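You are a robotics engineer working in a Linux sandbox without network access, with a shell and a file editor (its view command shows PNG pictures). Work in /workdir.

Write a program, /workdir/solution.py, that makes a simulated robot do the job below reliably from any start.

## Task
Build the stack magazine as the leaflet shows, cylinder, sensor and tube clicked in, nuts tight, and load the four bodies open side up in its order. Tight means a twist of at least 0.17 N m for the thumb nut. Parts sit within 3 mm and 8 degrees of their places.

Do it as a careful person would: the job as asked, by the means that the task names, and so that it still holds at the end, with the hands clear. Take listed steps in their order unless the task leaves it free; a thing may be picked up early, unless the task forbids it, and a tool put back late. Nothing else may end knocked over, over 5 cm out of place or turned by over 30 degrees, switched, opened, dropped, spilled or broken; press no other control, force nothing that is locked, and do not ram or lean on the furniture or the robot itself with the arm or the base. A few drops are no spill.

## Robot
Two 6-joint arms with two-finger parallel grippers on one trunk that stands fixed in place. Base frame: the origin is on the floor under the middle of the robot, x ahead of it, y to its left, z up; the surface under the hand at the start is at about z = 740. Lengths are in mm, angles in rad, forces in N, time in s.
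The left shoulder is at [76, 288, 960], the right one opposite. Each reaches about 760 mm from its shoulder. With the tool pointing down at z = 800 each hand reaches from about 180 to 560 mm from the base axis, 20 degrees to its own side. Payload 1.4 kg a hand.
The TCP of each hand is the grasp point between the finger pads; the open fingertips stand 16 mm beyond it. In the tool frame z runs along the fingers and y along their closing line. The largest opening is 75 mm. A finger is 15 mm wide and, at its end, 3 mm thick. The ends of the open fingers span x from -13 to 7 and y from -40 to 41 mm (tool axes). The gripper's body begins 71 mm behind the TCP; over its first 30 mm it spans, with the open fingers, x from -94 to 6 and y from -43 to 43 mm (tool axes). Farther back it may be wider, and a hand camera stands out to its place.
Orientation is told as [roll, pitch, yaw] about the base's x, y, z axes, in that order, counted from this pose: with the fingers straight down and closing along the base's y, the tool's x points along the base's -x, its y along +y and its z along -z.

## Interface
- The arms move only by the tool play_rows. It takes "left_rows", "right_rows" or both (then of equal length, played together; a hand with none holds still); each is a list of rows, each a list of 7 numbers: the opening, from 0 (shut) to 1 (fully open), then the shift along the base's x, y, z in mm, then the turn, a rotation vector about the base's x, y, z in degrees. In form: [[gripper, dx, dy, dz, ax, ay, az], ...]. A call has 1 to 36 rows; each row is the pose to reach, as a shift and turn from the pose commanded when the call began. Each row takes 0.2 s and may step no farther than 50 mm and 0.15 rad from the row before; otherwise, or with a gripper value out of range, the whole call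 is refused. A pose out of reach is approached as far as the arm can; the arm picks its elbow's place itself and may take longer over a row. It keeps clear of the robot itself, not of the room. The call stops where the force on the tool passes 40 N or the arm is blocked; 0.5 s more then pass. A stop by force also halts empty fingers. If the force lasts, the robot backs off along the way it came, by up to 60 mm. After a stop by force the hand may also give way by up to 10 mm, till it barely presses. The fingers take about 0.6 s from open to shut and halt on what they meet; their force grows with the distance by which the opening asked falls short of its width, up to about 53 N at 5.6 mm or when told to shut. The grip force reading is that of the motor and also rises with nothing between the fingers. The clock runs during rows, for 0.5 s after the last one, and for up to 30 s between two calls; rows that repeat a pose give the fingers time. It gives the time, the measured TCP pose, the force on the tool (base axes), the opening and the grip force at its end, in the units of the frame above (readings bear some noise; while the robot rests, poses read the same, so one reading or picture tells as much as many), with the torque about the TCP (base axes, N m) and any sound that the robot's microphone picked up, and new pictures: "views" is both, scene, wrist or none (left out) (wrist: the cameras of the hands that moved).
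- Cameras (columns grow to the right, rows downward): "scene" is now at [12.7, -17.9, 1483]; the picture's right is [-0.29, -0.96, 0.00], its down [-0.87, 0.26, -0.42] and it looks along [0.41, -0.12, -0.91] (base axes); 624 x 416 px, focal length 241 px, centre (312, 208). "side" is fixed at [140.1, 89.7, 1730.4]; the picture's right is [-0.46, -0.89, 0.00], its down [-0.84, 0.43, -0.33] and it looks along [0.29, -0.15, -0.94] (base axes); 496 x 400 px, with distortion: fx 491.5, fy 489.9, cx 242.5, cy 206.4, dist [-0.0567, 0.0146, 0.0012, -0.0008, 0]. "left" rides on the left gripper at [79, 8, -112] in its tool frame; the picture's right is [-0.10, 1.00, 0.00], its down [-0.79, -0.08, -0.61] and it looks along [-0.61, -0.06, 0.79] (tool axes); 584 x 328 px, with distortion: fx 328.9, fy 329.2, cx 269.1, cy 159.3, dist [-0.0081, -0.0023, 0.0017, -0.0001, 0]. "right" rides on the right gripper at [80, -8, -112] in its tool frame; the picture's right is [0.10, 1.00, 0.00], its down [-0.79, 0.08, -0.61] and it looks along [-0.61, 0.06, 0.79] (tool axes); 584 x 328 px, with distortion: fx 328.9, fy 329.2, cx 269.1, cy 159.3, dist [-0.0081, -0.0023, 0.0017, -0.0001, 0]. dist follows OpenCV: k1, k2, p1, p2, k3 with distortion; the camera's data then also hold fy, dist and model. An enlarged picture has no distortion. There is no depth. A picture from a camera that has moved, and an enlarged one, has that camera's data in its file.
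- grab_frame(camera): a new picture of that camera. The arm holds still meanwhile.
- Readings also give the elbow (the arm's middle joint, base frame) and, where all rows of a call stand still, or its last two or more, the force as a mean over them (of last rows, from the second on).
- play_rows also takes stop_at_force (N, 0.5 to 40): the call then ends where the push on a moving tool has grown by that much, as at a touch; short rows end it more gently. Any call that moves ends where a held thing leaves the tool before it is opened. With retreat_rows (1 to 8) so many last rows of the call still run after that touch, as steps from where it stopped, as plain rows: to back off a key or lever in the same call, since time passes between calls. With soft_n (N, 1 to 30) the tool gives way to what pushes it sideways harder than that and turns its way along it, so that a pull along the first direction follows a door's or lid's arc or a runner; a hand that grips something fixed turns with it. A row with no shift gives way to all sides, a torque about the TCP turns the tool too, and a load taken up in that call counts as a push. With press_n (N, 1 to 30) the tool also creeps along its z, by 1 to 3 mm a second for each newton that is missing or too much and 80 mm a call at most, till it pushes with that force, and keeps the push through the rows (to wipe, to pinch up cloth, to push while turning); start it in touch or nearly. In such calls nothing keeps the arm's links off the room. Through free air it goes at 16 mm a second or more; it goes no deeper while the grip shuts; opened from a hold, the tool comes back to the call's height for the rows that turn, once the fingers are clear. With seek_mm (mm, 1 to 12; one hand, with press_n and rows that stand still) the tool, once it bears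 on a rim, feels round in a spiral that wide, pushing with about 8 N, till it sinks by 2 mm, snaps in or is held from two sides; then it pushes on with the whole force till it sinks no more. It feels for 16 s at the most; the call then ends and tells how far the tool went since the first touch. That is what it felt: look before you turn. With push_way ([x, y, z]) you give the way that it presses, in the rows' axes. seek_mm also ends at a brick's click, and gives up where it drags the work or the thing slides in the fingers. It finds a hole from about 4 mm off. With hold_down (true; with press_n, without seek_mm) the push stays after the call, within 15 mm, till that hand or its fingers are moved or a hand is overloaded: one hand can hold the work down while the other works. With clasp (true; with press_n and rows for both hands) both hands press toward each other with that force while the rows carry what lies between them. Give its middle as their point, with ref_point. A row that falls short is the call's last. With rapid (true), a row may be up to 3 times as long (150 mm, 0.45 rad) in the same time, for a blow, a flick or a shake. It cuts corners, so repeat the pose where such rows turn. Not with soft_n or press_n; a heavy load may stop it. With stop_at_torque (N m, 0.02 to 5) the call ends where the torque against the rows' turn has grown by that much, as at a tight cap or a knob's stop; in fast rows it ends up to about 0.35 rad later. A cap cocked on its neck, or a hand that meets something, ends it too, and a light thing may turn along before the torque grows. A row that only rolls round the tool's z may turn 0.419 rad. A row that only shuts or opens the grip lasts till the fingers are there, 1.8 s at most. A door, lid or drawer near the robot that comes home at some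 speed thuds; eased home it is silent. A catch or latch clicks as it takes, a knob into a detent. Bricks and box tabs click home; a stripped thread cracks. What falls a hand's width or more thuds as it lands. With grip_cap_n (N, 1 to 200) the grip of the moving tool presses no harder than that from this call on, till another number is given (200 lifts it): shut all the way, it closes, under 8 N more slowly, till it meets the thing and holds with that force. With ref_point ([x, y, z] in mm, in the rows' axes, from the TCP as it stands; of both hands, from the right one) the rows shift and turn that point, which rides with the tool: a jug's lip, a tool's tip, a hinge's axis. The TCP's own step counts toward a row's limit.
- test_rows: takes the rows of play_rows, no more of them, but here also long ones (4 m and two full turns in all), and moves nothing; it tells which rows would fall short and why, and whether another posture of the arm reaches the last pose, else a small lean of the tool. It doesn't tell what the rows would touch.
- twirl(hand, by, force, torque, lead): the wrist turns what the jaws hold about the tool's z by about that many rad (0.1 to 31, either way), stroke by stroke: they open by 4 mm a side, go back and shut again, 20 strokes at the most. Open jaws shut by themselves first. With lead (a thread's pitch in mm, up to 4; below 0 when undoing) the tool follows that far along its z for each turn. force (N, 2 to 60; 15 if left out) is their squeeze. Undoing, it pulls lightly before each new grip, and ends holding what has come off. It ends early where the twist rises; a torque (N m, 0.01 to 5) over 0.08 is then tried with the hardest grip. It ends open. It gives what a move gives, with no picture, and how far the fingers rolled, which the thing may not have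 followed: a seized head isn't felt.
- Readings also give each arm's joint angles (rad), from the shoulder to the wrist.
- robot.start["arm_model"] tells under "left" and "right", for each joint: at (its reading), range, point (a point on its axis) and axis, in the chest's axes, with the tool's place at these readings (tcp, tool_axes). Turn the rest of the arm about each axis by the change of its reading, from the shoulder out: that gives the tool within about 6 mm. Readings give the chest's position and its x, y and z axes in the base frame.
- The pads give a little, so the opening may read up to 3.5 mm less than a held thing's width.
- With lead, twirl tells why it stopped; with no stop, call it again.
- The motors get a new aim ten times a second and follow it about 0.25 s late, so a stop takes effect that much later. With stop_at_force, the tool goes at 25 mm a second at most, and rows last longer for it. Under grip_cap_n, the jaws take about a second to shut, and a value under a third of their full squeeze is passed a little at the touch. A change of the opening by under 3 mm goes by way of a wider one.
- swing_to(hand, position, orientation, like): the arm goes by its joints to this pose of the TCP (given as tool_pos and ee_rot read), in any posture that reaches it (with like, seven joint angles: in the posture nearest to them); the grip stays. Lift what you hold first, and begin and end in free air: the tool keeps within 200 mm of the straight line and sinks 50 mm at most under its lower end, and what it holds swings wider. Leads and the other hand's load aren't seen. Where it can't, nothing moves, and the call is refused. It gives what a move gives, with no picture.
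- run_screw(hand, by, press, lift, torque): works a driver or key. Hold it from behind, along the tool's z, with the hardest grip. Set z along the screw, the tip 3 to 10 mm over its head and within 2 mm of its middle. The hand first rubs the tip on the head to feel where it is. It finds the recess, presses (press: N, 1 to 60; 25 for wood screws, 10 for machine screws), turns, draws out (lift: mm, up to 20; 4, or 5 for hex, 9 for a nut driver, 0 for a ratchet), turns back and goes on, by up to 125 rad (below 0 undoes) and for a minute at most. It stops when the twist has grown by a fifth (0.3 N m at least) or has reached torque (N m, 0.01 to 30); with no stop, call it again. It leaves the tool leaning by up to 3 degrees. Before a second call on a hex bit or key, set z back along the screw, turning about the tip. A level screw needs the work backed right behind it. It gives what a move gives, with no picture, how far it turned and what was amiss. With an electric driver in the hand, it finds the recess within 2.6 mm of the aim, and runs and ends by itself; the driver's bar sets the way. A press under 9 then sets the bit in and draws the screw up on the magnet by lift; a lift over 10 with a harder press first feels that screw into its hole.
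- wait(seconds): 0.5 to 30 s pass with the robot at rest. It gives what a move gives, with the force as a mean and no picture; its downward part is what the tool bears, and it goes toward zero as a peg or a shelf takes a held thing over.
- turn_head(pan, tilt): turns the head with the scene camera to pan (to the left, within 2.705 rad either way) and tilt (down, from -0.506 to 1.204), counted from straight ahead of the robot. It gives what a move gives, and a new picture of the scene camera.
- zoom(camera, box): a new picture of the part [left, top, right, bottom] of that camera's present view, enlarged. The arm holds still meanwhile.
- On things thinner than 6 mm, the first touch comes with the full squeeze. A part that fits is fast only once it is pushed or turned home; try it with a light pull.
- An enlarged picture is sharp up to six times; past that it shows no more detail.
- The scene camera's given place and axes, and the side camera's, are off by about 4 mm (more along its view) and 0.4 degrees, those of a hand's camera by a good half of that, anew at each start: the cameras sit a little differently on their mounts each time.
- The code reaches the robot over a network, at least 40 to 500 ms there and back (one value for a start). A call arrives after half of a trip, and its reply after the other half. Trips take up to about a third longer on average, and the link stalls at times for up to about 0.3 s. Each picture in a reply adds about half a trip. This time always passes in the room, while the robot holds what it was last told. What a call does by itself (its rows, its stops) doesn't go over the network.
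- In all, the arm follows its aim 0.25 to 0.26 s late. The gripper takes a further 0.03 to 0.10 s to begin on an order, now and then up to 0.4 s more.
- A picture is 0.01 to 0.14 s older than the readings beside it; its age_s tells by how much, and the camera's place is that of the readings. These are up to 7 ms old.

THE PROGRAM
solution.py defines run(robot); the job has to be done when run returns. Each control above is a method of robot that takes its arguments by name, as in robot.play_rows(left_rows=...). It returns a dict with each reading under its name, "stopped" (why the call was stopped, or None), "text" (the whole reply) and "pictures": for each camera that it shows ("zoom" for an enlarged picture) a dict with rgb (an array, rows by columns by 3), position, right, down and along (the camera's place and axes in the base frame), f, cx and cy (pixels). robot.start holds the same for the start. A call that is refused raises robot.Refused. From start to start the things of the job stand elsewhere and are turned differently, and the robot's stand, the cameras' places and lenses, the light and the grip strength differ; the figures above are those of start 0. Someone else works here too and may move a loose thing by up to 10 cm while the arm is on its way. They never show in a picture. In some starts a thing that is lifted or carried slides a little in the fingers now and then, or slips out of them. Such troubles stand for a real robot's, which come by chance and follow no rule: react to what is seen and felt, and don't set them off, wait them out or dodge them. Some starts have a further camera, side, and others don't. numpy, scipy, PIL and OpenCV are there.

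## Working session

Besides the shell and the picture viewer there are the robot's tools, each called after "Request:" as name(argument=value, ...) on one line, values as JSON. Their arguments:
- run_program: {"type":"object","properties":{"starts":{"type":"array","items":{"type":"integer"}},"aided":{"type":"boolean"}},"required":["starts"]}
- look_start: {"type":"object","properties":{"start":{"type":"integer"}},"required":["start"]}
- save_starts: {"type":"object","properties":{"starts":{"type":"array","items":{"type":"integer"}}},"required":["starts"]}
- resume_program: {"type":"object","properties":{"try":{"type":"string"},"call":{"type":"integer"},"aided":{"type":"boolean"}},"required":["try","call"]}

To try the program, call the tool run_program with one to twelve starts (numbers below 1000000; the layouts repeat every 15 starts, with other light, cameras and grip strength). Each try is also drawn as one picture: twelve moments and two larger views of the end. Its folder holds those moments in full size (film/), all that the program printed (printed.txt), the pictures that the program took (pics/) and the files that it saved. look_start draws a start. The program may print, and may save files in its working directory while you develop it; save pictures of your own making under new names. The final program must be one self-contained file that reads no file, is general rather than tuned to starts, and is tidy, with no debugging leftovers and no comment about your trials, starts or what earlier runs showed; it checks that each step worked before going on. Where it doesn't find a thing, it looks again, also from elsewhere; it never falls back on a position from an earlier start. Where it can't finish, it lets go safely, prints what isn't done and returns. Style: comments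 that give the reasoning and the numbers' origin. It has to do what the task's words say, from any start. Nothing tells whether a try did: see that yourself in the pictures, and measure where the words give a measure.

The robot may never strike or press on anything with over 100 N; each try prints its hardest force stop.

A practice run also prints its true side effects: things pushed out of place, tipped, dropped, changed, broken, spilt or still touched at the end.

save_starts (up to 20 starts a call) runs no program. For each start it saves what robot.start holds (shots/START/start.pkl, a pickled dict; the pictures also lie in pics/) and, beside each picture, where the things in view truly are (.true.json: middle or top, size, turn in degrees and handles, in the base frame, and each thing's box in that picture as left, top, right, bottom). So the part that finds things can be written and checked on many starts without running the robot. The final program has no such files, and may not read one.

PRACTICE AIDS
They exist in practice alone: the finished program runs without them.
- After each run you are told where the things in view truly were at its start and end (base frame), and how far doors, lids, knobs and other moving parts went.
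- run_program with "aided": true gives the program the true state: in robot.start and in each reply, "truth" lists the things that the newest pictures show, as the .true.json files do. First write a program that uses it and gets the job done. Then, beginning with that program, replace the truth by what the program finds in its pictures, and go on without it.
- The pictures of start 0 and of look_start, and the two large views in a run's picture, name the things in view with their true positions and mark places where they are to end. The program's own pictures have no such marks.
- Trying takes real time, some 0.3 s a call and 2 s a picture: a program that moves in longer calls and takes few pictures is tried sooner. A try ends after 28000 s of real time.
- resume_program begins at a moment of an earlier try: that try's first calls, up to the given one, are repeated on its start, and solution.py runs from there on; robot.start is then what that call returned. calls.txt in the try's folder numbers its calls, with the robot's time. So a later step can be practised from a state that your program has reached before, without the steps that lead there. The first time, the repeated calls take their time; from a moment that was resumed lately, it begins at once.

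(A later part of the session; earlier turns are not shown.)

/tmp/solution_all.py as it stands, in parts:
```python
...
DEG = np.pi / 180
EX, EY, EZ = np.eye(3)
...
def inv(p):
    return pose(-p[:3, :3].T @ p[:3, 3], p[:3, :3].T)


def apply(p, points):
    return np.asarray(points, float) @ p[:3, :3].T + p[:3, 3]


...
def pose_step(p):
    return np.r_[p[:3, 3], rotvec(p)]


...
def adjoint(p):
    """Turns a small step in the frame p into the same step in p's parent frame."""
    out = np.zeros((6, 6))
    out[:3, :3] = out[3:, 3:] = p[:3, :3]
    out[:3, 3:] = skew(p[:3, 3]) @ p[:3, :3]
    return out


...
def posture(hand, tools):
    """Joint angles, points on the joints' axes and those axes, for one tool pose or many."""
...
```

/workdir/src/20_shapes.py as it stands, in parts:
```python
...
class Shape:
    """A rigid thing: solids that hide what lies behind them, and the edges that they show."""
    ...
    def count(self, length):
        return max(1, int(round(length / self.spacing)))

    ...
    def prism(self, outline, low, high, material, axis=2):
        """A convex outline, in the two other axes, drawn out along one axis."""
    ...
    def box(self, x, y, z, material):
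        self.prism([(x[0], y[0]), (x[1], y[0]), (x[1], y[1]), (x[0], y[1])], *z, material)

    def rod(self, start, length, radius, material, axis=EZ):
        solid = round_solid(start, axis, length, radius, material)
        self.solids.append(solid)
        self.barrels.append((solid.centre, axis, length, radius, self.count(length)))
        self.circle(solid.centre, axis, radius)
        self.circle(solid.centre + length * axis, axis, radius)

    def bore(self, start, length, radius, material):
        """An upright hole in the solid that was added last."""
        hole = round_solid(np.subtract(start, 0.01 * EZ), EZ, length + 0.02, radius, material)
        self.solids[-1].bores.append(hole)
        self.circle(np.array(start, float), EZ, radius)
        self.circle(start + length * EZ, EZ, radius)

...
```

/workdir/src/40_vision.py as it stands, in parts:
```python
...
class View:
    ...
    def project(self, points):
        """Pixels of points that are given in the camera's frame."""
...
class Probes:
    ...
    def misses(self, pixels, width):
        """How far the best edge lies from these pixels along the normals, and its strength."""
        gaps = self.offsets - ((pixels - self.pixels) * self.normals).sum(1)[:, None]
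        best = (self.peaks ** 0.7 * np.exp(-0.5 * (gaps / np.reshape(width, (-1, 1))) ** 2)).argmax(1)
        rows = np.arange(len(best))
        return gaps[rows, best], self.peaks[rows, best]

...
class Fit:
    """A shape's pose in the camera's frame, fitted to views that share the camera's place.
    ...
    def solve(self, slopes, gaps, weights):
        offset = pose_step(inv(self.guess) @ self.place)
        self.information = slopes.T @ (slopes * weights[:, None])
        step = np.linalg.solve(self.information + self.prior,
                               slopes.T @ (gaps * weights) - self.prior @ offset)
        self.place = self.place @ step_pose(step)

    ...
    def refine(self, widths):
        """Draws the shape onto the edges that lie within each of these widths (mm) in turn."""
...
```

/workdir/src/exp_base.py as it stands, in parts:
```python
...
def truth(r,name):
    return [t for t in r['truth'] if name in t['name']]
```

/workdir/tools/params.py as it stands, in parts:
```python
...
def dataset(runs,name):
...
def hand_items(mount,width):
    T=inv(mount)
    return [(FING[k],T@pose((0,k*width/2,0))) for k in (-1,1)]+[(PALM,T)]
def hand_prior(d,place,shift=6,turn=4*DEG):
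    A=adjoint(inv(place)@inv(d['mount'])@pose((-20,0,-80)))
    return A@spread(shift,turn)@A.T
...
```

View /tmp/a.png

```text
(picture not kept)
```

```bash
cd /workdir
cat > src/30_parts.py <<'EOF'


# ---------------------------------------------------------------------------
# The parts, measured by fitting these shapes to close pictures from many sides. Each has its
# origin under its middle. Rounded edges make boxes look 0.3 to 0.4 mm smaller all round.
# ---------------------------------------------------------------------------

STUDS = ((-45.0, 58.0), (-45.0, -58.0))
STUD_TOP = 63.0


def add_pocket(shape, x, y, floor, top):
    """Four 4 mm walls with a lead-in chamfer round the given inner span."""
    for axis, span, ends in ((0, x, y), (1, (y[0] - 4, y[1] + 4), x)):
        for end, way in zip(ends, (-1, 1)):
            shape.prism([(end, floor), (end + 4 * way, floor), (end + 4 * way, top),
                         (end + 1.2 * way, top), (end, top - 1.75)], *span, "black", axis)


def base_shape():
    """+x points to the cylinder's end, +y to the sensor's side."""
    s = Shape(3.0)
    s.box((-121.4, 121.4), (-69.3, 69.3), (1.0, 8.2), "metal")
    s.box((-120, 117.3), (-29, 29), (8.2, 12.7), "metal")
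    for way in (-1, 1):
        y = sorted((21.3 * way, 28.7 * way))
        s.box((-73.7, 35.0), y, (12.7, 37.4), "black")
        s.box((-119.85, -73.7), y, (12.7, 19.35), "black")
    for x, y in STUDS:
        s.rod((x, y, 8.2), 29.6, 7.9, "metal")
        s.rod((x, y, 37.8), 24.2, 2.97, "metal")
    s.box((-120, -113.3), (-20.7, 20.7), (12.7, 23.6), "black")
    s.box((31.6, 35.2), (-21.3, 21.3), (12.7, 23.6), "black")
    s.box((36, 116.7), (-15.45, 15.45), (12.7, 18.45), "metal")
    add_pocket(s, (39.5, 112.3), (-11.4, 11.4), 18.45, 24.75)
    add_pocket(s, (-110.6, -85.6), (37.5, 54.45), 8.2, 15.65)
    s.box((25, 95.1), (-55.1, -41), (8.2, 8.25), "label")
    return s


def pusher_shape():
    s = Shape(1.5)
    s.box((-26.7, 5.9), (-19.75, 19.75), (0.3, 21.6), "white")
    s.box((5.9, 26.8), (-19.8, 19.8), (0.3, 12.8), "white")
    s.bore((18, 0, 4), 8.8, 4.72, "hole")
    return s


def cylinder_shape():
    """The rod points along -x; the pin under its brass end enters the pusher's hole."""
    s = Shape(1.5)
    for x in ((-24.1, -10.7), (33.7, 47.1)):
        s.box(x, (-10.75, 10.75), (0.4, 21.5), "metal")
    for x in (-17.5, 40.5):
        s.rod((x, 0, 21.5), 8.9, 4.5, "metal")
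        s.rod((x, 0, 30.4), 1.4, 4.55, "blue")
        s.bore((x, 0, 30.4), 1.4, 3.35, "hole")
    s.rod((-10.7, 0, 11), 44.4, 9.0, "metal", EX)
    s.rod((-37.7, 0, 11), 13.6, 3.0, "metal", EX)
    s.box((-47.3, -37.7), (-4.7, 4.7), (8.4, 14.8), "brass")
    s.rod((-42.5, 0, 2.2), 6.2, 3.35, "metal")
    return s


def sensor_shape():
    """The red window is on the -y face."""
    s = Shape(1.2)
    s.box((-11.7, 11.7), (-7.7, 7.7), (0.4, 33.6), "yellow")
    s.rod((0, 0, 33.6), 8.0, 3.8, "metal")
    s.box((-6.9, 6.9), (-8.3, -7.7), (16, 30), "red")
    return s


def bridge_shape():
    s = Shape(2.5)
    x, y, cut = 27.85, 69.9, 6.4
    s.prism([(x, y - cut), (x - cut, y), (cut - x, y), (-x, y - cut),
             (-x, cut - y), (cut - x, -y), (x - cut, -y), (x, cut - y)], 0.2, 13.9, "black")
    s.bore((0, 0, 5), 8.9, 24.5, "black")
    s.bore((0, 0, 0.2), 4.9, 21.4, "black")
    for way in (-1, 1):
        s.bore((0, 58 * way, 0.2), 13.7, 3.6, "black")
    return s


def nut_shape():
    s = Shape(1.0)
    s.rod((0, 0, 0.2), 11.7, 10.85, "brass")
    s.bore((0, 0, 0.2), 11.7, 3.35, "hole")
    return s


def tube_shape():
    s = Shape(2.0, clear=True)
    s.rod((0, 0, 0), 84, 24, "blue")
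    s.bore((0, 0, 0), 84, 21.8, "blue")
    s.barrels.append((np.zeros(3), EZ, 84, 21.8, s.count(84)))
    return s


def body_shape(colour):
    s = Shape(1.5)
    s.rod((0, 0, 0.2), 24.7, 20, colour)
    s.bore((0, 0, 4), 20.9, 17.3, "hole")
    s.rod((0, 0, 4), 20.7, 12.4, colour)
    s.bore((0, 0, 4), 20.7, 10.85, "hole")
    return s
EOF
sed -i 's/^def base_shape(p)/def pbase_shape(p)/; s/^def pusher_shape(p)/def ppusher_shape(p)/; s/^def bridge_shape(p)/def pbridge_shape(p)/; s/^def sensor_shape(p/def psensor_shape(p/; s/^def tube_shape(p)/def ptube_shape(p)/; s/^def nut_shape(p)/def pnut_shape(p)/; s/^def body_shape(p/def pbody_shape(p/' tools/params.py
export OMP_NUM_THREADS=1 OPENBLAS_NUM_THREADS=1; cat > /tmp/f.py <<'EOF'
exec(open('/workdir/tools/lib.py').read()); exec(open('/workdir/tools/params.py').read())
D=dataset(['007_start14','004_start12'],'base'); D.pop(14)
P,pl=pickle.load(open('/tmp/base_fit2.pkl','rb')); sh=base_shape()
out=[]; dd=[]
for d,p in zip(D,pl):
    g=inv(d['views'][0].pose)@d['truth']; oth=hand_items(d['mount'],d['width'])
    f=Fit(d['views'],sh,g,hand_prior(d,g)*9,lambda p:oth,start=p).refine([1,.7,.5,.4])
    fa=Fit(d['views'][:1],sh,g,hand_prior(d,g)*9,lambda p:oth,start=f.place).refine([.7,.5,.4])
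    r=[]
    for p in f.probes:
        px=p.view.project(apply(f.place,p.local)); gap,st=p.misses(px,np.maximum(.4*p.scale,.8)); w=(st>0)*p.weight/(1+gap**2)
        r.append(np.linalg.lstsq(p.normals*w[:,None],gap*w,rcond=None)[0])
    dd.append(np.r_[r[0],r[1] if len(r)>1 else r[0]*0])
    out.append(dict(hand=d['hand'],run=d['run'],place=f.place,cov=f.cov,cam=d['views'][0].pose,truth=d['truth'],mount=d['mount'],last={k:v for k,v in d['last'].items() if k!='pictures'}))
    s=pose_step(inv(f.place)@fa.place)
    if len(out)%6==0: print(f.support, np.sqrt(np.diag(f.cov))*[1,1,1,57,57,57], s*[1,1,1,57,57,57])
print('mean px offset full, zoom',np.mean(dd,0),np.std(dd,0))
pickle.dump(out,open('/tmp/armdata.pkl','wb'))
EOF
python3 /tmp/f.py; cat > /tmp/g.py <<'EOF'
exec(open('/workdir/tools/lib.py').read())
O=pickle.load(open('/tmp/armdata.pkl','rb'))
def jac(h,T):
    a,p,x=posture(h,T); return a,adjoint(inv(T))@np.r_[np.cross(p,x).T,x.T]
for key in (('007_start14','left'),('007_start14','right'),('004_start12','left')):
    S=[o for o in O if (o['run'],o['hand'])==key]; print(key)
    if key[0][:3]=='004': S=S[:7]
    A=[];y=[]
    for o in S:
        T=o['cam']@inv(o['mount']); E=pose_step(inv(T)@o['truth']@inv(o['place'])@inv(o['mount'])); a,J=jac(key[1],T)
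        Jb=adjoint(inv(T)@o['truth'])[:,[0,1,2,5]]; Jm=adjoint(o['mount'])
        o.update(E=E,J=J,a=a,Jb=Jb,Jm=Jm,T=T)
        A.append(np.c_[J,Jm,Jb]); y.append(E)
    W=np.array([1,1,1,200,200,200.]); A2=np.concatenate([a*W[:,None] for a in A]); y2=np.concatenate([v*W for v in y])
    sig=np.r_[[.05]*6,[2.2]*3,[.004]*3,.4,.4,.4,.005]
    x=np.linalg.solve(A2.T@A2+np.diag(1/sig**2),A2.T@y2); print('offs',x[:6]/DEG,'mount',x[6:9],x[9:12]/DEG,'base',x[12:15],x[15]/DEG)
    for o,a in zip(S,A):
        r=o['E']-a@x; print(o['a'],'res',r[:3],r[3:]/DEG,'dq',np.linalg.solve(o['J'],r)/DEG)
EOF
python3 /tmp/g.py
```

```text
0.9502469027542899 [0.16 0.06 0.22 0.13 0.11 0.04] [ 0.01 -0.01 -0.03  0.09 -0.    0.01]
0.9264393741021055 [0.08 0.11 0.12 0.08 0.1  0.07] [-0.03 -0.15 -0.03  0.03  0.   -0.01]
0.9650192527844653 [0.21 0.16 0.18 0.09 0.06 0.06] [ 0.28 -0.24 -0.26 -0.07 -0.05  0.02]
0.9586351121432511 [0.18 0.17 0.19 0.09 0.07 0.06] [ 0.07 -0.16 -0.16 -0.05 -0.02 -0.02]
0.9389411324025109 [0.07 0.11 0.15 0.11 0.1  0.06] [-0.16  0.3  -0.34  0.11  0.05  0.06]
0.9668362459490927 [0.18 0.35 0.21 0.13 0.09 0.13] [-0.1   0.22 -0.15 -0.2  -0.02  0.03]
mean px offset full, zoom [ 0.02 -0.   -0.01  0.02] [0.06 0.09 0.09 0.11]
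('007_start14', 'left')
offs [-0.96 -0.19  0.55 -1.14 -2.38  0.24] mount [ 1.01  3.55 -1.96] [-0.18  0.06  0.02] base [-0.    0.22  0.01] 0.5465581866039393
[-0.8   0.28  2.    0.55  0.36 -0.2 ] res [-0.18 -0.03 -0.22] [-0.08  0.07  0.25] dq [-0.07  0.09 -0.18  0.2  -0.08  0.15]
[-0.58  0.4   1.91  0.51 -0.01  0.62] res [-0.13  1.03 -1.09] [-0.12  0.29 -0.19] dq [ 0.02  0.08 -0.45  0.54 -0.26 -0.17]
[-0.49  0.84  1.2   1.25  0.07 -1.71] res [ 0.64 -0.43  0.42] [ 0.39  0.04 -0.18] dq [-0.08 -0.32  0.65 -0.72 -0.   -0.22]
[-0.28  0.77  1.18  1.21 -0.23  0.19] res [0.68 0.37 0.12] [-0.06 -0.35 -0.16] dq [ 0.08 -0.55  0.95 -0.74  0.   -0.16]
[-0.37  1.    0.84  1.4  -0.17 -0.18] res [-0.08 -0.8   0.59] [ 0.14 -0.59  0.07] dq [-0.09 -0.89  1.63 -1.36  0.04 -0.12]
[-0.52  0.41  1.72  0.82  0.05  1.35] res [-0.3   0.32 -0.27] [ 0.11 -0.02 -0.06] dq [-0.01  0.14 -0.3   0.28  0.04 -0.08]
[-0.62  0.66  1.26  1.21  0.13  0.99] res [-0.94 -1.07 -0.11] [-0.1   0.05 -0.01] dq [-0.22 -0.14  0.27 -0.15 -0.1  -0.22]
[-0.38  0.84  1.07  1.17 -0.22  1.65] res [ 0.64 -0.42 -0.16] [ 0.03 -0.06 -0.22] dq [ 0.1  -0.01  0.01  0.06  0.06 -0.11]
[-0.49  0.55  1.69  0.6  -0.02 -0.74] res [-0.82  0.85 -0.03] [-0.06  0.09  0.03] dq [ 0.17  0.09 -0.17  0.19  0.06  0.2 ]
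[-0.71  0.53  1.62  0.75  0.22 -0.15] res [ 0.68 -0.29 -0.25] [-0.05  0.14  0.17] dq [-0.09  0.01 -0.02  0.18 -0.05  0.05]
[-0.19  0.75  1.23  1.21 -0.33  1.52] res [-0.11  0.25 -0.85] [-0.18 -0.13 -0.1 ] dq [ 0.07 -0.14  0.04 -0.08  0.12 -0.09]
[-0.52  0.73  1.38  0.99  0.15 -0.46] res [0.25 0.31 0.2 ] [0.06 0.11 0.04] dq [0.06 0.01 0.04 0.02 0.11 0.09]
[-0.66  0.69  1.47  0.77  0.21  1.01] res [-0.98 -0.29  0.57] [0.13 0.16 0.17] dq [-0.14  0.31 -0.36  0.27 -0.1  -0.01]
[-0.88  0.44  1.71  0.85  0.32 -1.27] res [0.3  0.38 0.3 ] [-0.26  0.04  0.18] dq [-0.03  0.2  -0.22  0.31 -0.04  0.06]
('007_start14', 'right')
offs [ 1.9  -1.35  1.66 -3.79  1.91 -2.5 ] mount [ 1.84 -2.44 -7.85] [-0.33 -0.11 -0.15] base [-0.86  1.57 -0.25] -0.985395824896969
[ 0.68  0.49  1.76  0.47  0.23 -0.47] res [-2.67 -0.36 -1.99] [ 0.09 -0.1  -0.11] dq [ 0.08 -0.1  -0.56  0.51  0.07 -0.  ]
[ 0.44  1.15  0.63  1.36  0.5  -1.08] res [2.94 1.43 1.13] [ 0.37 -0.01 -0.21] dq [-0.08 -2.4   5.08 -3.01  0.16 -0.11]
[ 0.76  1.03  0.85  1.09 -0.   -0.77] res [-1.4   2.16  1.65] [ 0.3  -0.12 -0.13] dq [ 0.34 -0.53  1.43 -1.2   0.19  0.2 ]
[ 0.6   0.6   1.57  0.6   0.17 -0.3 ] res [-1.12 -1.94 -1.62] [ 0.12 -0.16  0.04] dq [-0.22 -0.07 -0.3   0.22 -0.01 -0.13]
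[ 0.51  0.93  0.96  1.06  0.17 -1.18] res [ 1.02  0.73 -0.52] [0.45 0.05 0.06] dq [-0.02 -0.9   1.68 -1.18  0.21  0.11]
[0.67 0.93 0.83 1.23 0.04 0.64] res [ 1.03 -2.54  0.76] [-0.21 -0.19  0.14] dq [-0.19 -1.36  2.78 -1.69 -0.09 -0.04]
[0.65 1.1  0.65 1.25 0.03 0.18] res [ 2.95 -0.66  1.75] [-0.1  -0.16 -0.04] dq [-0.03 -1.96  4.27 -2.49 -0.07 -0.06]
[ 0.69  0.97  0.78  1.1  -0.02 -1.89] res [-2.54  2.29  0.12] [0.18 0.34 0.17] dq [ 0.28 -1.62  3.38 -2.03  0.34  0.43]
[ 0.62  0.83  1.23  0.75  0.08 -0.26] res [ 0.36 -1.46  0.12] [ 0.03 -0.21 -0.01] dq [-0.19 -0.17  0.39 -0.41 -0.09 -0.17]
[ 0.61  0.75  1.32  0.77  0.28 -0.05] res [-0.52 -0.44 -0.28] [-0.01 -0.1  -0.19] dq [-0.05 -0.01 -0.05 -0.03 -0.03 -0.21]
[ 0.75  0.98  0.77  1.19 -0.09  0.55] res [ 1.73 -1.03  0.69] [-0.21 -0.05  0.07] dq [-0.06 -1.11  2.33 -1.38 -0.17 -0.01]
[ 0.88  0.63  1.48  0.73 -0.19  0.54] res [-0.07  0.98 -0.84] [-0.33  0.05  0.02] dq [ 0.01 -0.1  -0.02 -0.01 -0.3   0.01]
[ 0.96  0.62  1.52  0.82 -0.41  0.41] res [-0.28  1.09 -1.95] [-0.42  0.    0.15] dq [ 0.06 -0.22 -0.1   0.16 -0.37  0.15]
('004_start12', 'left')
offs [ 0.47  0.01  0.05  0.32  0.85 -1.35] mount [-1.09 -0.8  -0.37] [-0.17  0.03  0.05] base [-0.1  -0.11 -0.01] -0.07606755761805423
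[-0.57  0.78  1.06  1.3   0.   -0.57] res [ 0.29  0.23 -1.12] [ 0.05  0.01 -0.05] dq [ 0.03 -0.14 -0.01  0.13  0.05 -0.03]
[-0.49  0.85  1.13  1.16  0.   -0.49] res [-0.67  0.45 -0.97] [-0.   -0.02 -0.14] dq [ 0.09  0.02 -0.27  0.23 -0.01 -0.05]
[-0.63  1.14  0.6   1.4   0.   -0.62] res [ 1.02 -0.53  0.34] [-0.04 -0.1   0.05] dq [-0.15 -0.46  0.96 -0.56 -0.09 -0.1 ]
[-0.66  1.31  0.31  1.52  0.   -0.66] res [-0.56  0.34  0.08] [-0.02 -0.09 -0.08] dq [ 0.05 -0.16  0.33 -0.23 -0.07 -0.03]
[-0.52  0.88  1.07  1.2  -0.    1.04] res [-0.14  0.02  0.35] [-0.02  0.08  0.08] dq [-0.04  0.06 -0.01 -0.02 -0.08  0.04]
[-0.64  1.13  0.68  1.34 -0.01  0.93] res [ 0.65 -0.41  0.65] [-0.   -0.02  0.06] dq [ 0.03 -0.42  0.97 -0.56  0.01  0.09]
[-0.63  1.26  0.4   1.54  0.01  0.72] res [-0.38 -0.31  0.71] [-0.06 -0.17  0.09] dq [-0.04 -1.02  2.17 -1.32  0.07  0.05]
```

```bash
cd /workdir; ls -la . src tools runs; wc -l src/*.py tools/*
```

```text
.:
total 68
drwxr-xr-x  9 agent agent  4096 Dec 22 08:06 .
drwxr-xr-x 22 root  root   4096 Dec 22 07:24 ..
drwxr-xr-x  2 agent agent  4096 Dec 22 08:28 __pycache__
drwxr-xr-x  2 agent agent  4096 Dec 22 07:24 pics
drwxr-xr-x 10 agent agent  4096 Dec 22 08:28 runs
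drwxr-xr-x 17 agent agent  4096 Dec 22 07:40 shots
-rw-r--r--  1 agent agent 28566 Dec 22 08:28 solution.py
drwxr-xr-x  2 agent agent  4096 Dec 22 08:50 src
drwxr-xr-x  3 agent agent  4096 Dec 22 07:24 start0
drwxr-xr-x  2 agent agent  4096 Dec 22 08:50 tools

runs:
total 40
drwxr-xr-x 10 agent agent 4096 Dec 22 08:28 .
drwxr-xr-x  9 agent agent 4096 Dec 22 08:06 ..
drwxr-xr-x  3 agent agent 4096 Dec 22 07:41 002_start1
drwxr-xr-x  4 agent agent 4096 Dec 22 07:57 003_start9
drwxr-xr-x  4 agent agent 4096 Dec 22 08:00 004_start12
drwxr-xr-x  4 agent agent 4096 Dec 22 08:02 005_start8
drwxr-xr-x  4 agent agent 4096 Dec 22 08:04 006_start9
drwxr-xr-x  4 agent agent 4096 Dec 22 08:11 007_start14
drwxr-xr-x  4 agent agent 4096 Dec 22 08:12 007_start7
drwxr-xr-x  4 agent agent 4096 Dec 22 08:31 008_start0

src:
total 44
drwxr-xr-x 2 agent agent  4096 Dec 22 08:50 .
drwxr-xr-x 9 agent agent  4096 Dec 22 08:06 ..
-rw-r--r-- 1 agent agent  2397 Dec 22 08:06 10_geometry.py
-rw-r--r-- 1 agent agent  7909 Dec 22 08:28 20_shapes.py
-rw-r--r-- 1 agent agent  3808 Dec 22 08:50 30_parts.py
-rw-r--r-- 1 agent agent 11649 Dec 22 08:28 40_vision.py
-rw-r--r-- 1 agent agent  2774 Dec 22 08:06 50_arm.py
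-rw-r--r-- 1 agent agent  1886 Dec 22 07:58 exp_base.py

tools:
total 28
drwxr-xr-x 2 agent agent 4096 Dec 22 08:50 .
drwxr-xr-x 9 agent agent 4096 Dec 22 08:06 ..
-rwxr-xr-x 1 agent agent  135 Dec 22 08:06 build.sh
-rw-r--r-- 1 agent agent 1707 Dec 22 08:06 lib.py
-rw-r--r-- 1 agent agent  594 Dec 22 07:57 mont.py
-rw-r--r-- 1 agent agent 7912 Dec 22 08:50 params.py
   98 src/10_geometry.py
  162 src/20_shapes.py
  107 src/30_parts.py
  212 src/40_vision.py
   48 src/50_arm.py
   39 src/exp_base.py
    3 tools/build.sh
   31 tools/lib.py
   13 tools/mont.py
  126 tools/params.py
  839 total
```

```bash
cd /workdir; cat src/10_geometry.py src/20_shapes.py src/30_parts.py
```

```text
import itertools

import cv2
import numpy as np
from scipy import ndimage
from scipy.spatial.transform import Rotation

# ---------------------------------------------------------------------------
# Geometry. Lengths are in mm, angles in rad; a pose is a 4 x 4 matrix.
# ---------------------------------------------------------------------------

DEG = np.pi / 180
EX, EY, EZ = np.eye(3)
DOWN = np.diag([-1.0, 1.0, -1.0])  # the tool's axes at roll = pitch = yaw = 0


def unit(v):
    return v / np.maximum(np.linalg.norm(v, axis=-1, keepdims=True), 1e-9)


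def norm(v):
    return float(np.linalg.norm(v))


def wrap(angle, period=2 * np.pi):
    return (angle + period / 2) % period - period / 2


def rot(vector):
    return cv2.Rodrigues(np.array(vector, float))[0]


def rotvec(matrix):
    return Rotation.from_matrix(matrix[:3, :3]).as_rotvec()


def pose(position=(0, 0, 0), axes=None):
    out = np.eye(4)
    out[:3, 3] = position
    if axes is not None:
        out[:3, :3] = axes
    return out


def flat_pose(x, y, z, yaw):
    c, s = np.cos(yaw), np.sin(yaw)
    return np.array([[c, -s, 0, x], [s, c, 0, y], [0, 0, 1, z], [0, 0, 0, 1.0]])


def inv(p):
    return pose(-p[:3, :3].T @ p[:3, 3], p[:3, :3].T)


def apply(p, points):
    return np.asarray(points, float) @ p[:3, :3].T + p[:3, 3]


def shifted(p, shift):
    return pose(p[:3, 3] + shift, p[:3, :3])


def yaw_of(p):
    return float(np.arctan2(p[1, 0] - p[0, 1], p[0, 0] + p[1, 1]))


def tilt_of(p):
    return float(np.arccos(np.clip(p[2, 2], -1, 1)))


def step_pose(step):
    """The pose of a small step: a shift and a rotation vector."""
    return pose(step[:3], rot(step[3:]))


def pose_step(p):
    return np.r_[p[:3, 3], rotvec(p)]


def skew(v):
    return np.array([[0, -v[2], v[1]], [v[2], 0, -v[0]], [-v[1], v[0], 0.0]])


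def adjoint(p):
    """Turns a small step in the frame p into the same step in p's parent frame."""
    out = np.zeros((6, 6))
    out[:3, :3] = out[3:, 3:] = p[:3, :3]
    out[:3, 3:] = skew(p[:3, 3]) @ p[:3, :3]
    return out


def between(a, b, share):
    turn = rot(share * rotvec(b[:3, :3] @ a[:3, :3].T))
    return pose(a[:3, 3] + share * (b[:3, 3] - a[:3, 3]), turn @ a[:3, :3])


def spread(shift, turn):
    """The covariance of a small step with these deviations along and about its axes."""
    return np.diag(np.r_[np.ones(3) * shift, np.ones(3) * turn] ** 2)


# ---------------------------------------------------------------------------
# Shapes: convex solids with bores, their edges, and what a ray meets.
# ---------------------------------------------------------------------------

# Each material's colour as a share of the table's brightness, read off pictures. Bare metal
# mirrors its surroundings, so its edges are sought with either sign of contrast.
COLOURS = {
    "table": (1.0, 1.0, 1.0), "metal": (0.85, 0.92, 1.05), "black": (0.15, 0.15, 0.18),
    "finger": (0.27, 0.27, 0.27), "white": (1.15, 1.15, 1.2), "label": (1.2, 1.2, 1.25),
    "yellow": (1.05, 0.85, 0.15), "brass": (0.8, 0.68, 0.35), "blue": (0.1, 0.35, 0.9),
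    "red": (0.6, 0.12, 0.12), "hole": (0.3, 0.3, 0.3),
    "purple": (0.4, 0.18, 0.6), "teal": (0.1, 0.5, 0.5),
}
MATERIALS = list(COLOURS)
PALETTE = np.array(list(COLOURS.values()))
TABLE, METAL, BLACK, FINGER = range(4)


class Solid:
    """The space inside some planes and, if a radius is given, inside a round wall."""

    def __init__(self, normals, offsets, material, centre=None, axis=None, radius=None):
        self.normals, self.offsets = np.array(normals, float), np.array(offsets, float)
        self.material = MATERIALS.index(material)
        self.centre, self.axis, self.radius = centre, axis, radius
        self.bores = []

    def span(self, eye, rays):
        """Where rays enter and leave the solid, and the surface normals there."""
        slope = rays @ self.normals.T
        slope[np.abs(slope) < 1e-9] = 1e-9
        t = (self.offsets - self.normals @ eye) / slope
        enter, leave = np.where(slope < 0, t, -1e9), np.where(slope > 0, t, 1e9)
        n_in, n_out = self.normals[enter.argmax(1)], self.normals[leave.argmin(1)]
        enter, leave = enter.max(1), leave.min(1)
        if self.radius:
            o = eye - self.centre
            o = o - self.axis * (o @ self.axis)
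            d = rays - np.outer(rays @ self.axis, self.axis)
            a, b = (d * d).sum(1) + 1e-12, d @ o
            square = b * b - a * (o @ o - self.radius ** 2)
            root = np.sqrt(np.maximum(square, 0))
            t0, t1 = (-b - root) / a, np.where(square > 0, (-b + root) / a, -1e9)
            n_in = np.where((t0 > enter)[:, None], (o + d * t0[:, None]) / self.radius, n_in)
            n_out = np.where((t1 < leave)[:, None], (o + d * t1[:, None]) / self.radius, n_out)
            enter, leave = np.maximum(enter, t0), np.minimum(leave, t1)
        return enter, leave, n_in, n_out

    def hit(self, eye, rays):
        enter, leave, normal, _ = self.span(eye, rays)
        material = np.full(len(rays), self.material)
        for bore in self.bores:
            b0, b1, _, wall = bore.span(eye, rays)
            inside = (b0 <= enter + 1e-6) & (enter < b1)
            enter = np.where(inside, b1, enter)
            normal = np.where(inside[:, None], -wall, normal)
            material[inside] = bore.material
        return np.where((enter < leave) & (enter > 0), enter, np.inf), normal, material

    def walls(self, eye, rays):
        """How many times each ray passes through the wall of a pipe."""
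        enter, leave, _, _ = self.span(eye, rays)
        b0, b1, _, _ = self.bores[0].span(eye, rays)
        return np.where(b0 < b1, 1 * (b0 > enter) + (b1 < leave), 1) * (enter < leave)


def round_solid(start, axis, length, radius, material):
    start = np.array(start, float)
    return Solid([-axis, axis], [-axis @ start, axis @ start + length], material,
                 start, axis, radius)


class Shape:
    """A rigid thing: solids that hide what lies behind them, and the edges that they show."""

    def __init__(self, spacing, clear=False):
        self.spacing = spacing  # mm between two probes along an edge
        self.clear = clear  # a see-through pipe: it hides nothing, and each wall adds blue
        self.solids, self.barrels = [], []
        self.points, self.tangents = np.zeros((0, 3)), np.zeros((0, 3))
        self.corners = np.zeros((0, 3))

    def count(self, length):
        return max(1, int(round(length / self.spacing)))

    def line(self, a, b):
        a, b = np.array(a, float), np.array(b, float)
        n = self.count(norm(b - a))
        self.points = np.r_[self.points, a + np.outer((np.arange(n) + 0.5) / n, b - a)]
        self.tangents = np.r_[self.tangents, np.tile(unit(b - a), (n, 1))]
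        self.corners = np.r_[self.corners, [a, b]]

    def circle(self, centre, axis, radius):
        n = max(12, self.count(2 * np.pi * radius))
        angle = np.arange(n)[:, None] * 2 * np.pi / n
        u = np.roll(axis, 1)
        out = np.cos(angle) * u + np.sin(angle) * np.cross(axis, u)
        self.points = np.r_[self.points, centre + radius * out]
        self.tangents = np.r_[self.tangents, np.cross(axis, out)]
        self.corners = np.r_[self.corners, (centre + radius * out)[::max(1, n // 12)]]

    def prism(self, outline, low, high, material, axis=2):
        """A convex outline, in the two other axes, drawn out along one axis."""
        others = [k for k in range(3) if k != axis]
        ring = np.zeros((len(outline), 3))
        ring[:, others] = outline
        along = np.eye(3)[axis]
        normals, offsets = [-along, along], [-low, high]
        for a, b in zip(ring, np.roll(ring, -1, 0)):
            normal = unit(np.cross(b - a, along))
            normal *= np.sign(normal @ (a - ring.mean(0)))
            normals.append(normal)
            offsets.append(normal @ a)
            self.line(a + low * along, b + low * along)
            self.line(a + high * along, b + high * along)
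            self.line(a + low * along, a + high * along)
        self.solids.append(Solid(normals, offsets, material))

    def box(self, x, y, z, material):
        self.prism([(x[0], y[0]), (x[1], y[0]), (x[1], y[1]), (x[0], y[1])], *z, material)

    def rod(self, start, length, radius, material, axis=EZ):
        solid = round_solid(start, axis, length, radius, material)
        self.solids.append(solid)
        self.barrels.append((solid.centre, axis, length, radius, self.count(length)))
        self.circle(solid.centre, axis, radius)
        self.circle(solid.centre + length * axis, axis, radius)

    def bore(self, start, length, radius, material):
        """An upright hole in the solid that was added last."""
        hole = round_solid(np.subtract(start, 0.01 * EZ), EZ, length + 0.02, radius, material)
        self.solids[-1].bores.append(hole)
        self.circle(np.array(start, float), EZ, radius)
        self.circle(start + length * EZ, EZ, radius)

    def edges(self, eye):
        """Points and tangents of all edges, with the outlines of round walls as seen from eye."""
        points, tangents = [self.points], [self.tangents]
        for start, axis, length, radius, n in self.barrels:
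            out = eye - start - axis * ((eye - start) @ axis)
            cos = min(radius / max(norm(out), 1e-6), 1.0)
            for side in (-1, 1):
                rim = unit(out) * cos + side * np.sqrt(1 - cos ** 2) * np.cross(axis, unit(out))
                points.append(start + radius * rim + np.outer((np.arange(n) + 0.5) / n, length * axis))
                tangents.append(np.tile(axis, (n, 1)))
        return np.concatenate(points), np.concatenate(tangents)


def cast(items, rays):
    """What rays from the camera meet first; items are (shape, pose in the camera's frame)."""
    depth, normal = np.full(len(rays), np.inf), np.zeros((len(rays), 3))
    material = np.full(len(rays), TABLE)
    for shape, place in items:
        eye, local = inv(place)[:3, 3], rays @ place[:3, :3]
        for solid in () if shape.clear else shape.solids:
            t, n, m = solid.hit(eye, local)
            nearer = t < depth
            depth[nearer], material[nearer] = t[nearer], m[nearer]
            normal[nearer] = n[nearer] @ place[:3, :3].T
    return depth, normal, material


# ---------------------------------------------------------------------------
# The parts, measured by fitting these shapes to close pictures from many sides. Each has its
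# origin under its middle. Rounded edges make boxes look 0.3 to 0.4 mm smaller all round.
# ---------------------------------------------------------------------------

STUDS = ((-45.0, 58.0), (-45.0, -58.0))
STUD_TOP = 63.0


def add_pocket(shape, x, y, floor, top):
    """Four 4 mm walls with a lead-in chamfer round the given inner span."""
    for axis, span, ends in ((0, x, y), (1, (y[0] - 4, y[1] + 4), x)):
        for end, way in zip(ends, (-1, 1)):
            shape.prism([(end, floor), (end + 4 * way, floor), (end + 4 * way, top),
                         (end + 1.2 * way, top), (end, top - 1.75)], *span, "black", axis)


def base_shape():
    """+x points to the cylinder's end, +y to the sensor's side."""
    s = Shape(3.0)
    s.box((-121.4, 121.4), (-69.3, 69.3), (1.0, 8.2), "metal")
    s.box((-120, 117.3), (-29, 29), (8.2, 12.7), "metal")
    for way in (-1, 1):
        y = sorted((21.3 * way, 28.7 * way))
        s.box((-73.7, 35.0), y, (12.7, 37.4), "black")
        s.box((-119.85, -73.7), y, (12.7, 19.35), "black")
    for x, y in STUDS:
        s.rod((x, y, 8.2), 29.6, 7.9, "metal")
        s.rod((x, y, 37.8), 24.2, 2.97, "metal")
    s.box((-120, -113.3), (-20.7, 20.7), (12.7, 23.6), "black")
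    s.box((31.6, 35.2), (-21.3, 21.3), (12.7, 23.6), "black")
    s.box((36, 116.7), (-15.45, 15.45), (12.7, 18.45), "metal")
    add_pocket(s, (39.5, 112.3), (-11.4, 11.4), 18.45, 24.75)
    add_pocket(s, (-110.6, -85.6), (37.5, 54.45), 8.2, 15.65)
    s.box((25, 95.1), (-55.1, -41), (8.2, 8.25), "label")
    return s


def pusher_shape():
    s = Shape(1.5)
    s.box((-26.7, 5.9), (-19.75, 19.75), (0.3, 21.6), "white")
    s.box((5.9, 26.8), (-19.8, 19.8), (0.3, 12.8), "white")
    s.bore((18, 0, 4), 8.8, 4.72, "hole")
    return s


def cylinder_shape():
    """The rod points along -x; the pin under its brass end enters the pusher's hole."""
    s = Shape(1.5)
    for x in ((-24.1, -10.7), (33.7, 47.1)):
        s.box(x, (-10.75, 10.75), (0.4, 21.5), "metal")
    for x in (-17.5, 40.5):
        s.rod((x, 0, 21.5), 8.9, 4.5, "metal")
        s.rod((x, 0, 30.4), 1.4, 4.55, "blue")
        s.bore((x, 0, 30.4), 1.4, 3.35, "hole")
    s.rod((-10.7, 0, 11), 44.4, 9.0, "metal", EX)
    s.rod((-37.7, 0, 11), 13.6, 3.0, "metal", EX)
    s.box((-47.3, -37.7), (-4.7, 4.7), (8.4, 14.8), "brass")
    s.rod((-42.5, 0, 2.2), 6.2, 3.35, "metal")
    return s


def sensor_shape():
    """The red window is on the -y face."""
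    s = Shape(1.2)
    s.box((-11.7, 11.7), (-7.7, 7.7), (0.4, 33.6), "yellow")
    s.rod((0, 0, 33.6), 8.0, 3.8, "metal")
    s.box((-6.9, 6.9), (-8.3, -7.7), (16, 30), "red")
    return s


def bridge_shape():
    s = Shape(2.5)
    x, y, cut = 27.85, 69.9, 6.4
    s.prism([(x, y - cut), (x - cut, y), (cut - x, y), (-x, y - cut),
             (-x, cut - y), (cut - x, -y), (x - cut, -y), (x, cut - y)], 0.2, 13.9, "black")
    s.bore((0, 0, 5), 8.9, 24.5, "black")
    s.bore((0, 0, 0.2), 4.9, 21.4, "black")
    for way in (-1, 1):
        s.bore((0, 58 * way, 0.2), 13.7, 3.6, "black")
    return s


def nut_shape():
    s = Shape(1.0)
    s.rod((0, 0, 0.2), 11.7, 10.85, "brass")
    s.bore((0, 0, 0.2), 11.7, 3.35, "hole")
    return s


def tube_shape():
    s = Shape(2.0, clear=True)
    s.rod((0, 0, 0), 84, 24, "blue")
    s.bore((0, 0, 0), 84, 21.8, "blue")
    s.barrels.append((np.zeros(3), EZ, 84, 21.8, s.count(84)))
    return s


def body_shape(colour):
    s = Shape(1.5)
    s.rod((0, 0, 0.2), 24.7, 20, colour)
    s.bore((0, 0, 4), 20.9, 17.3, "hole")
    s.rod((0, 0, 4), 20.7, 12.4, colour)
    s.bore((0, 0, 4), 20.7, 10.85, "hole")
    return s
```

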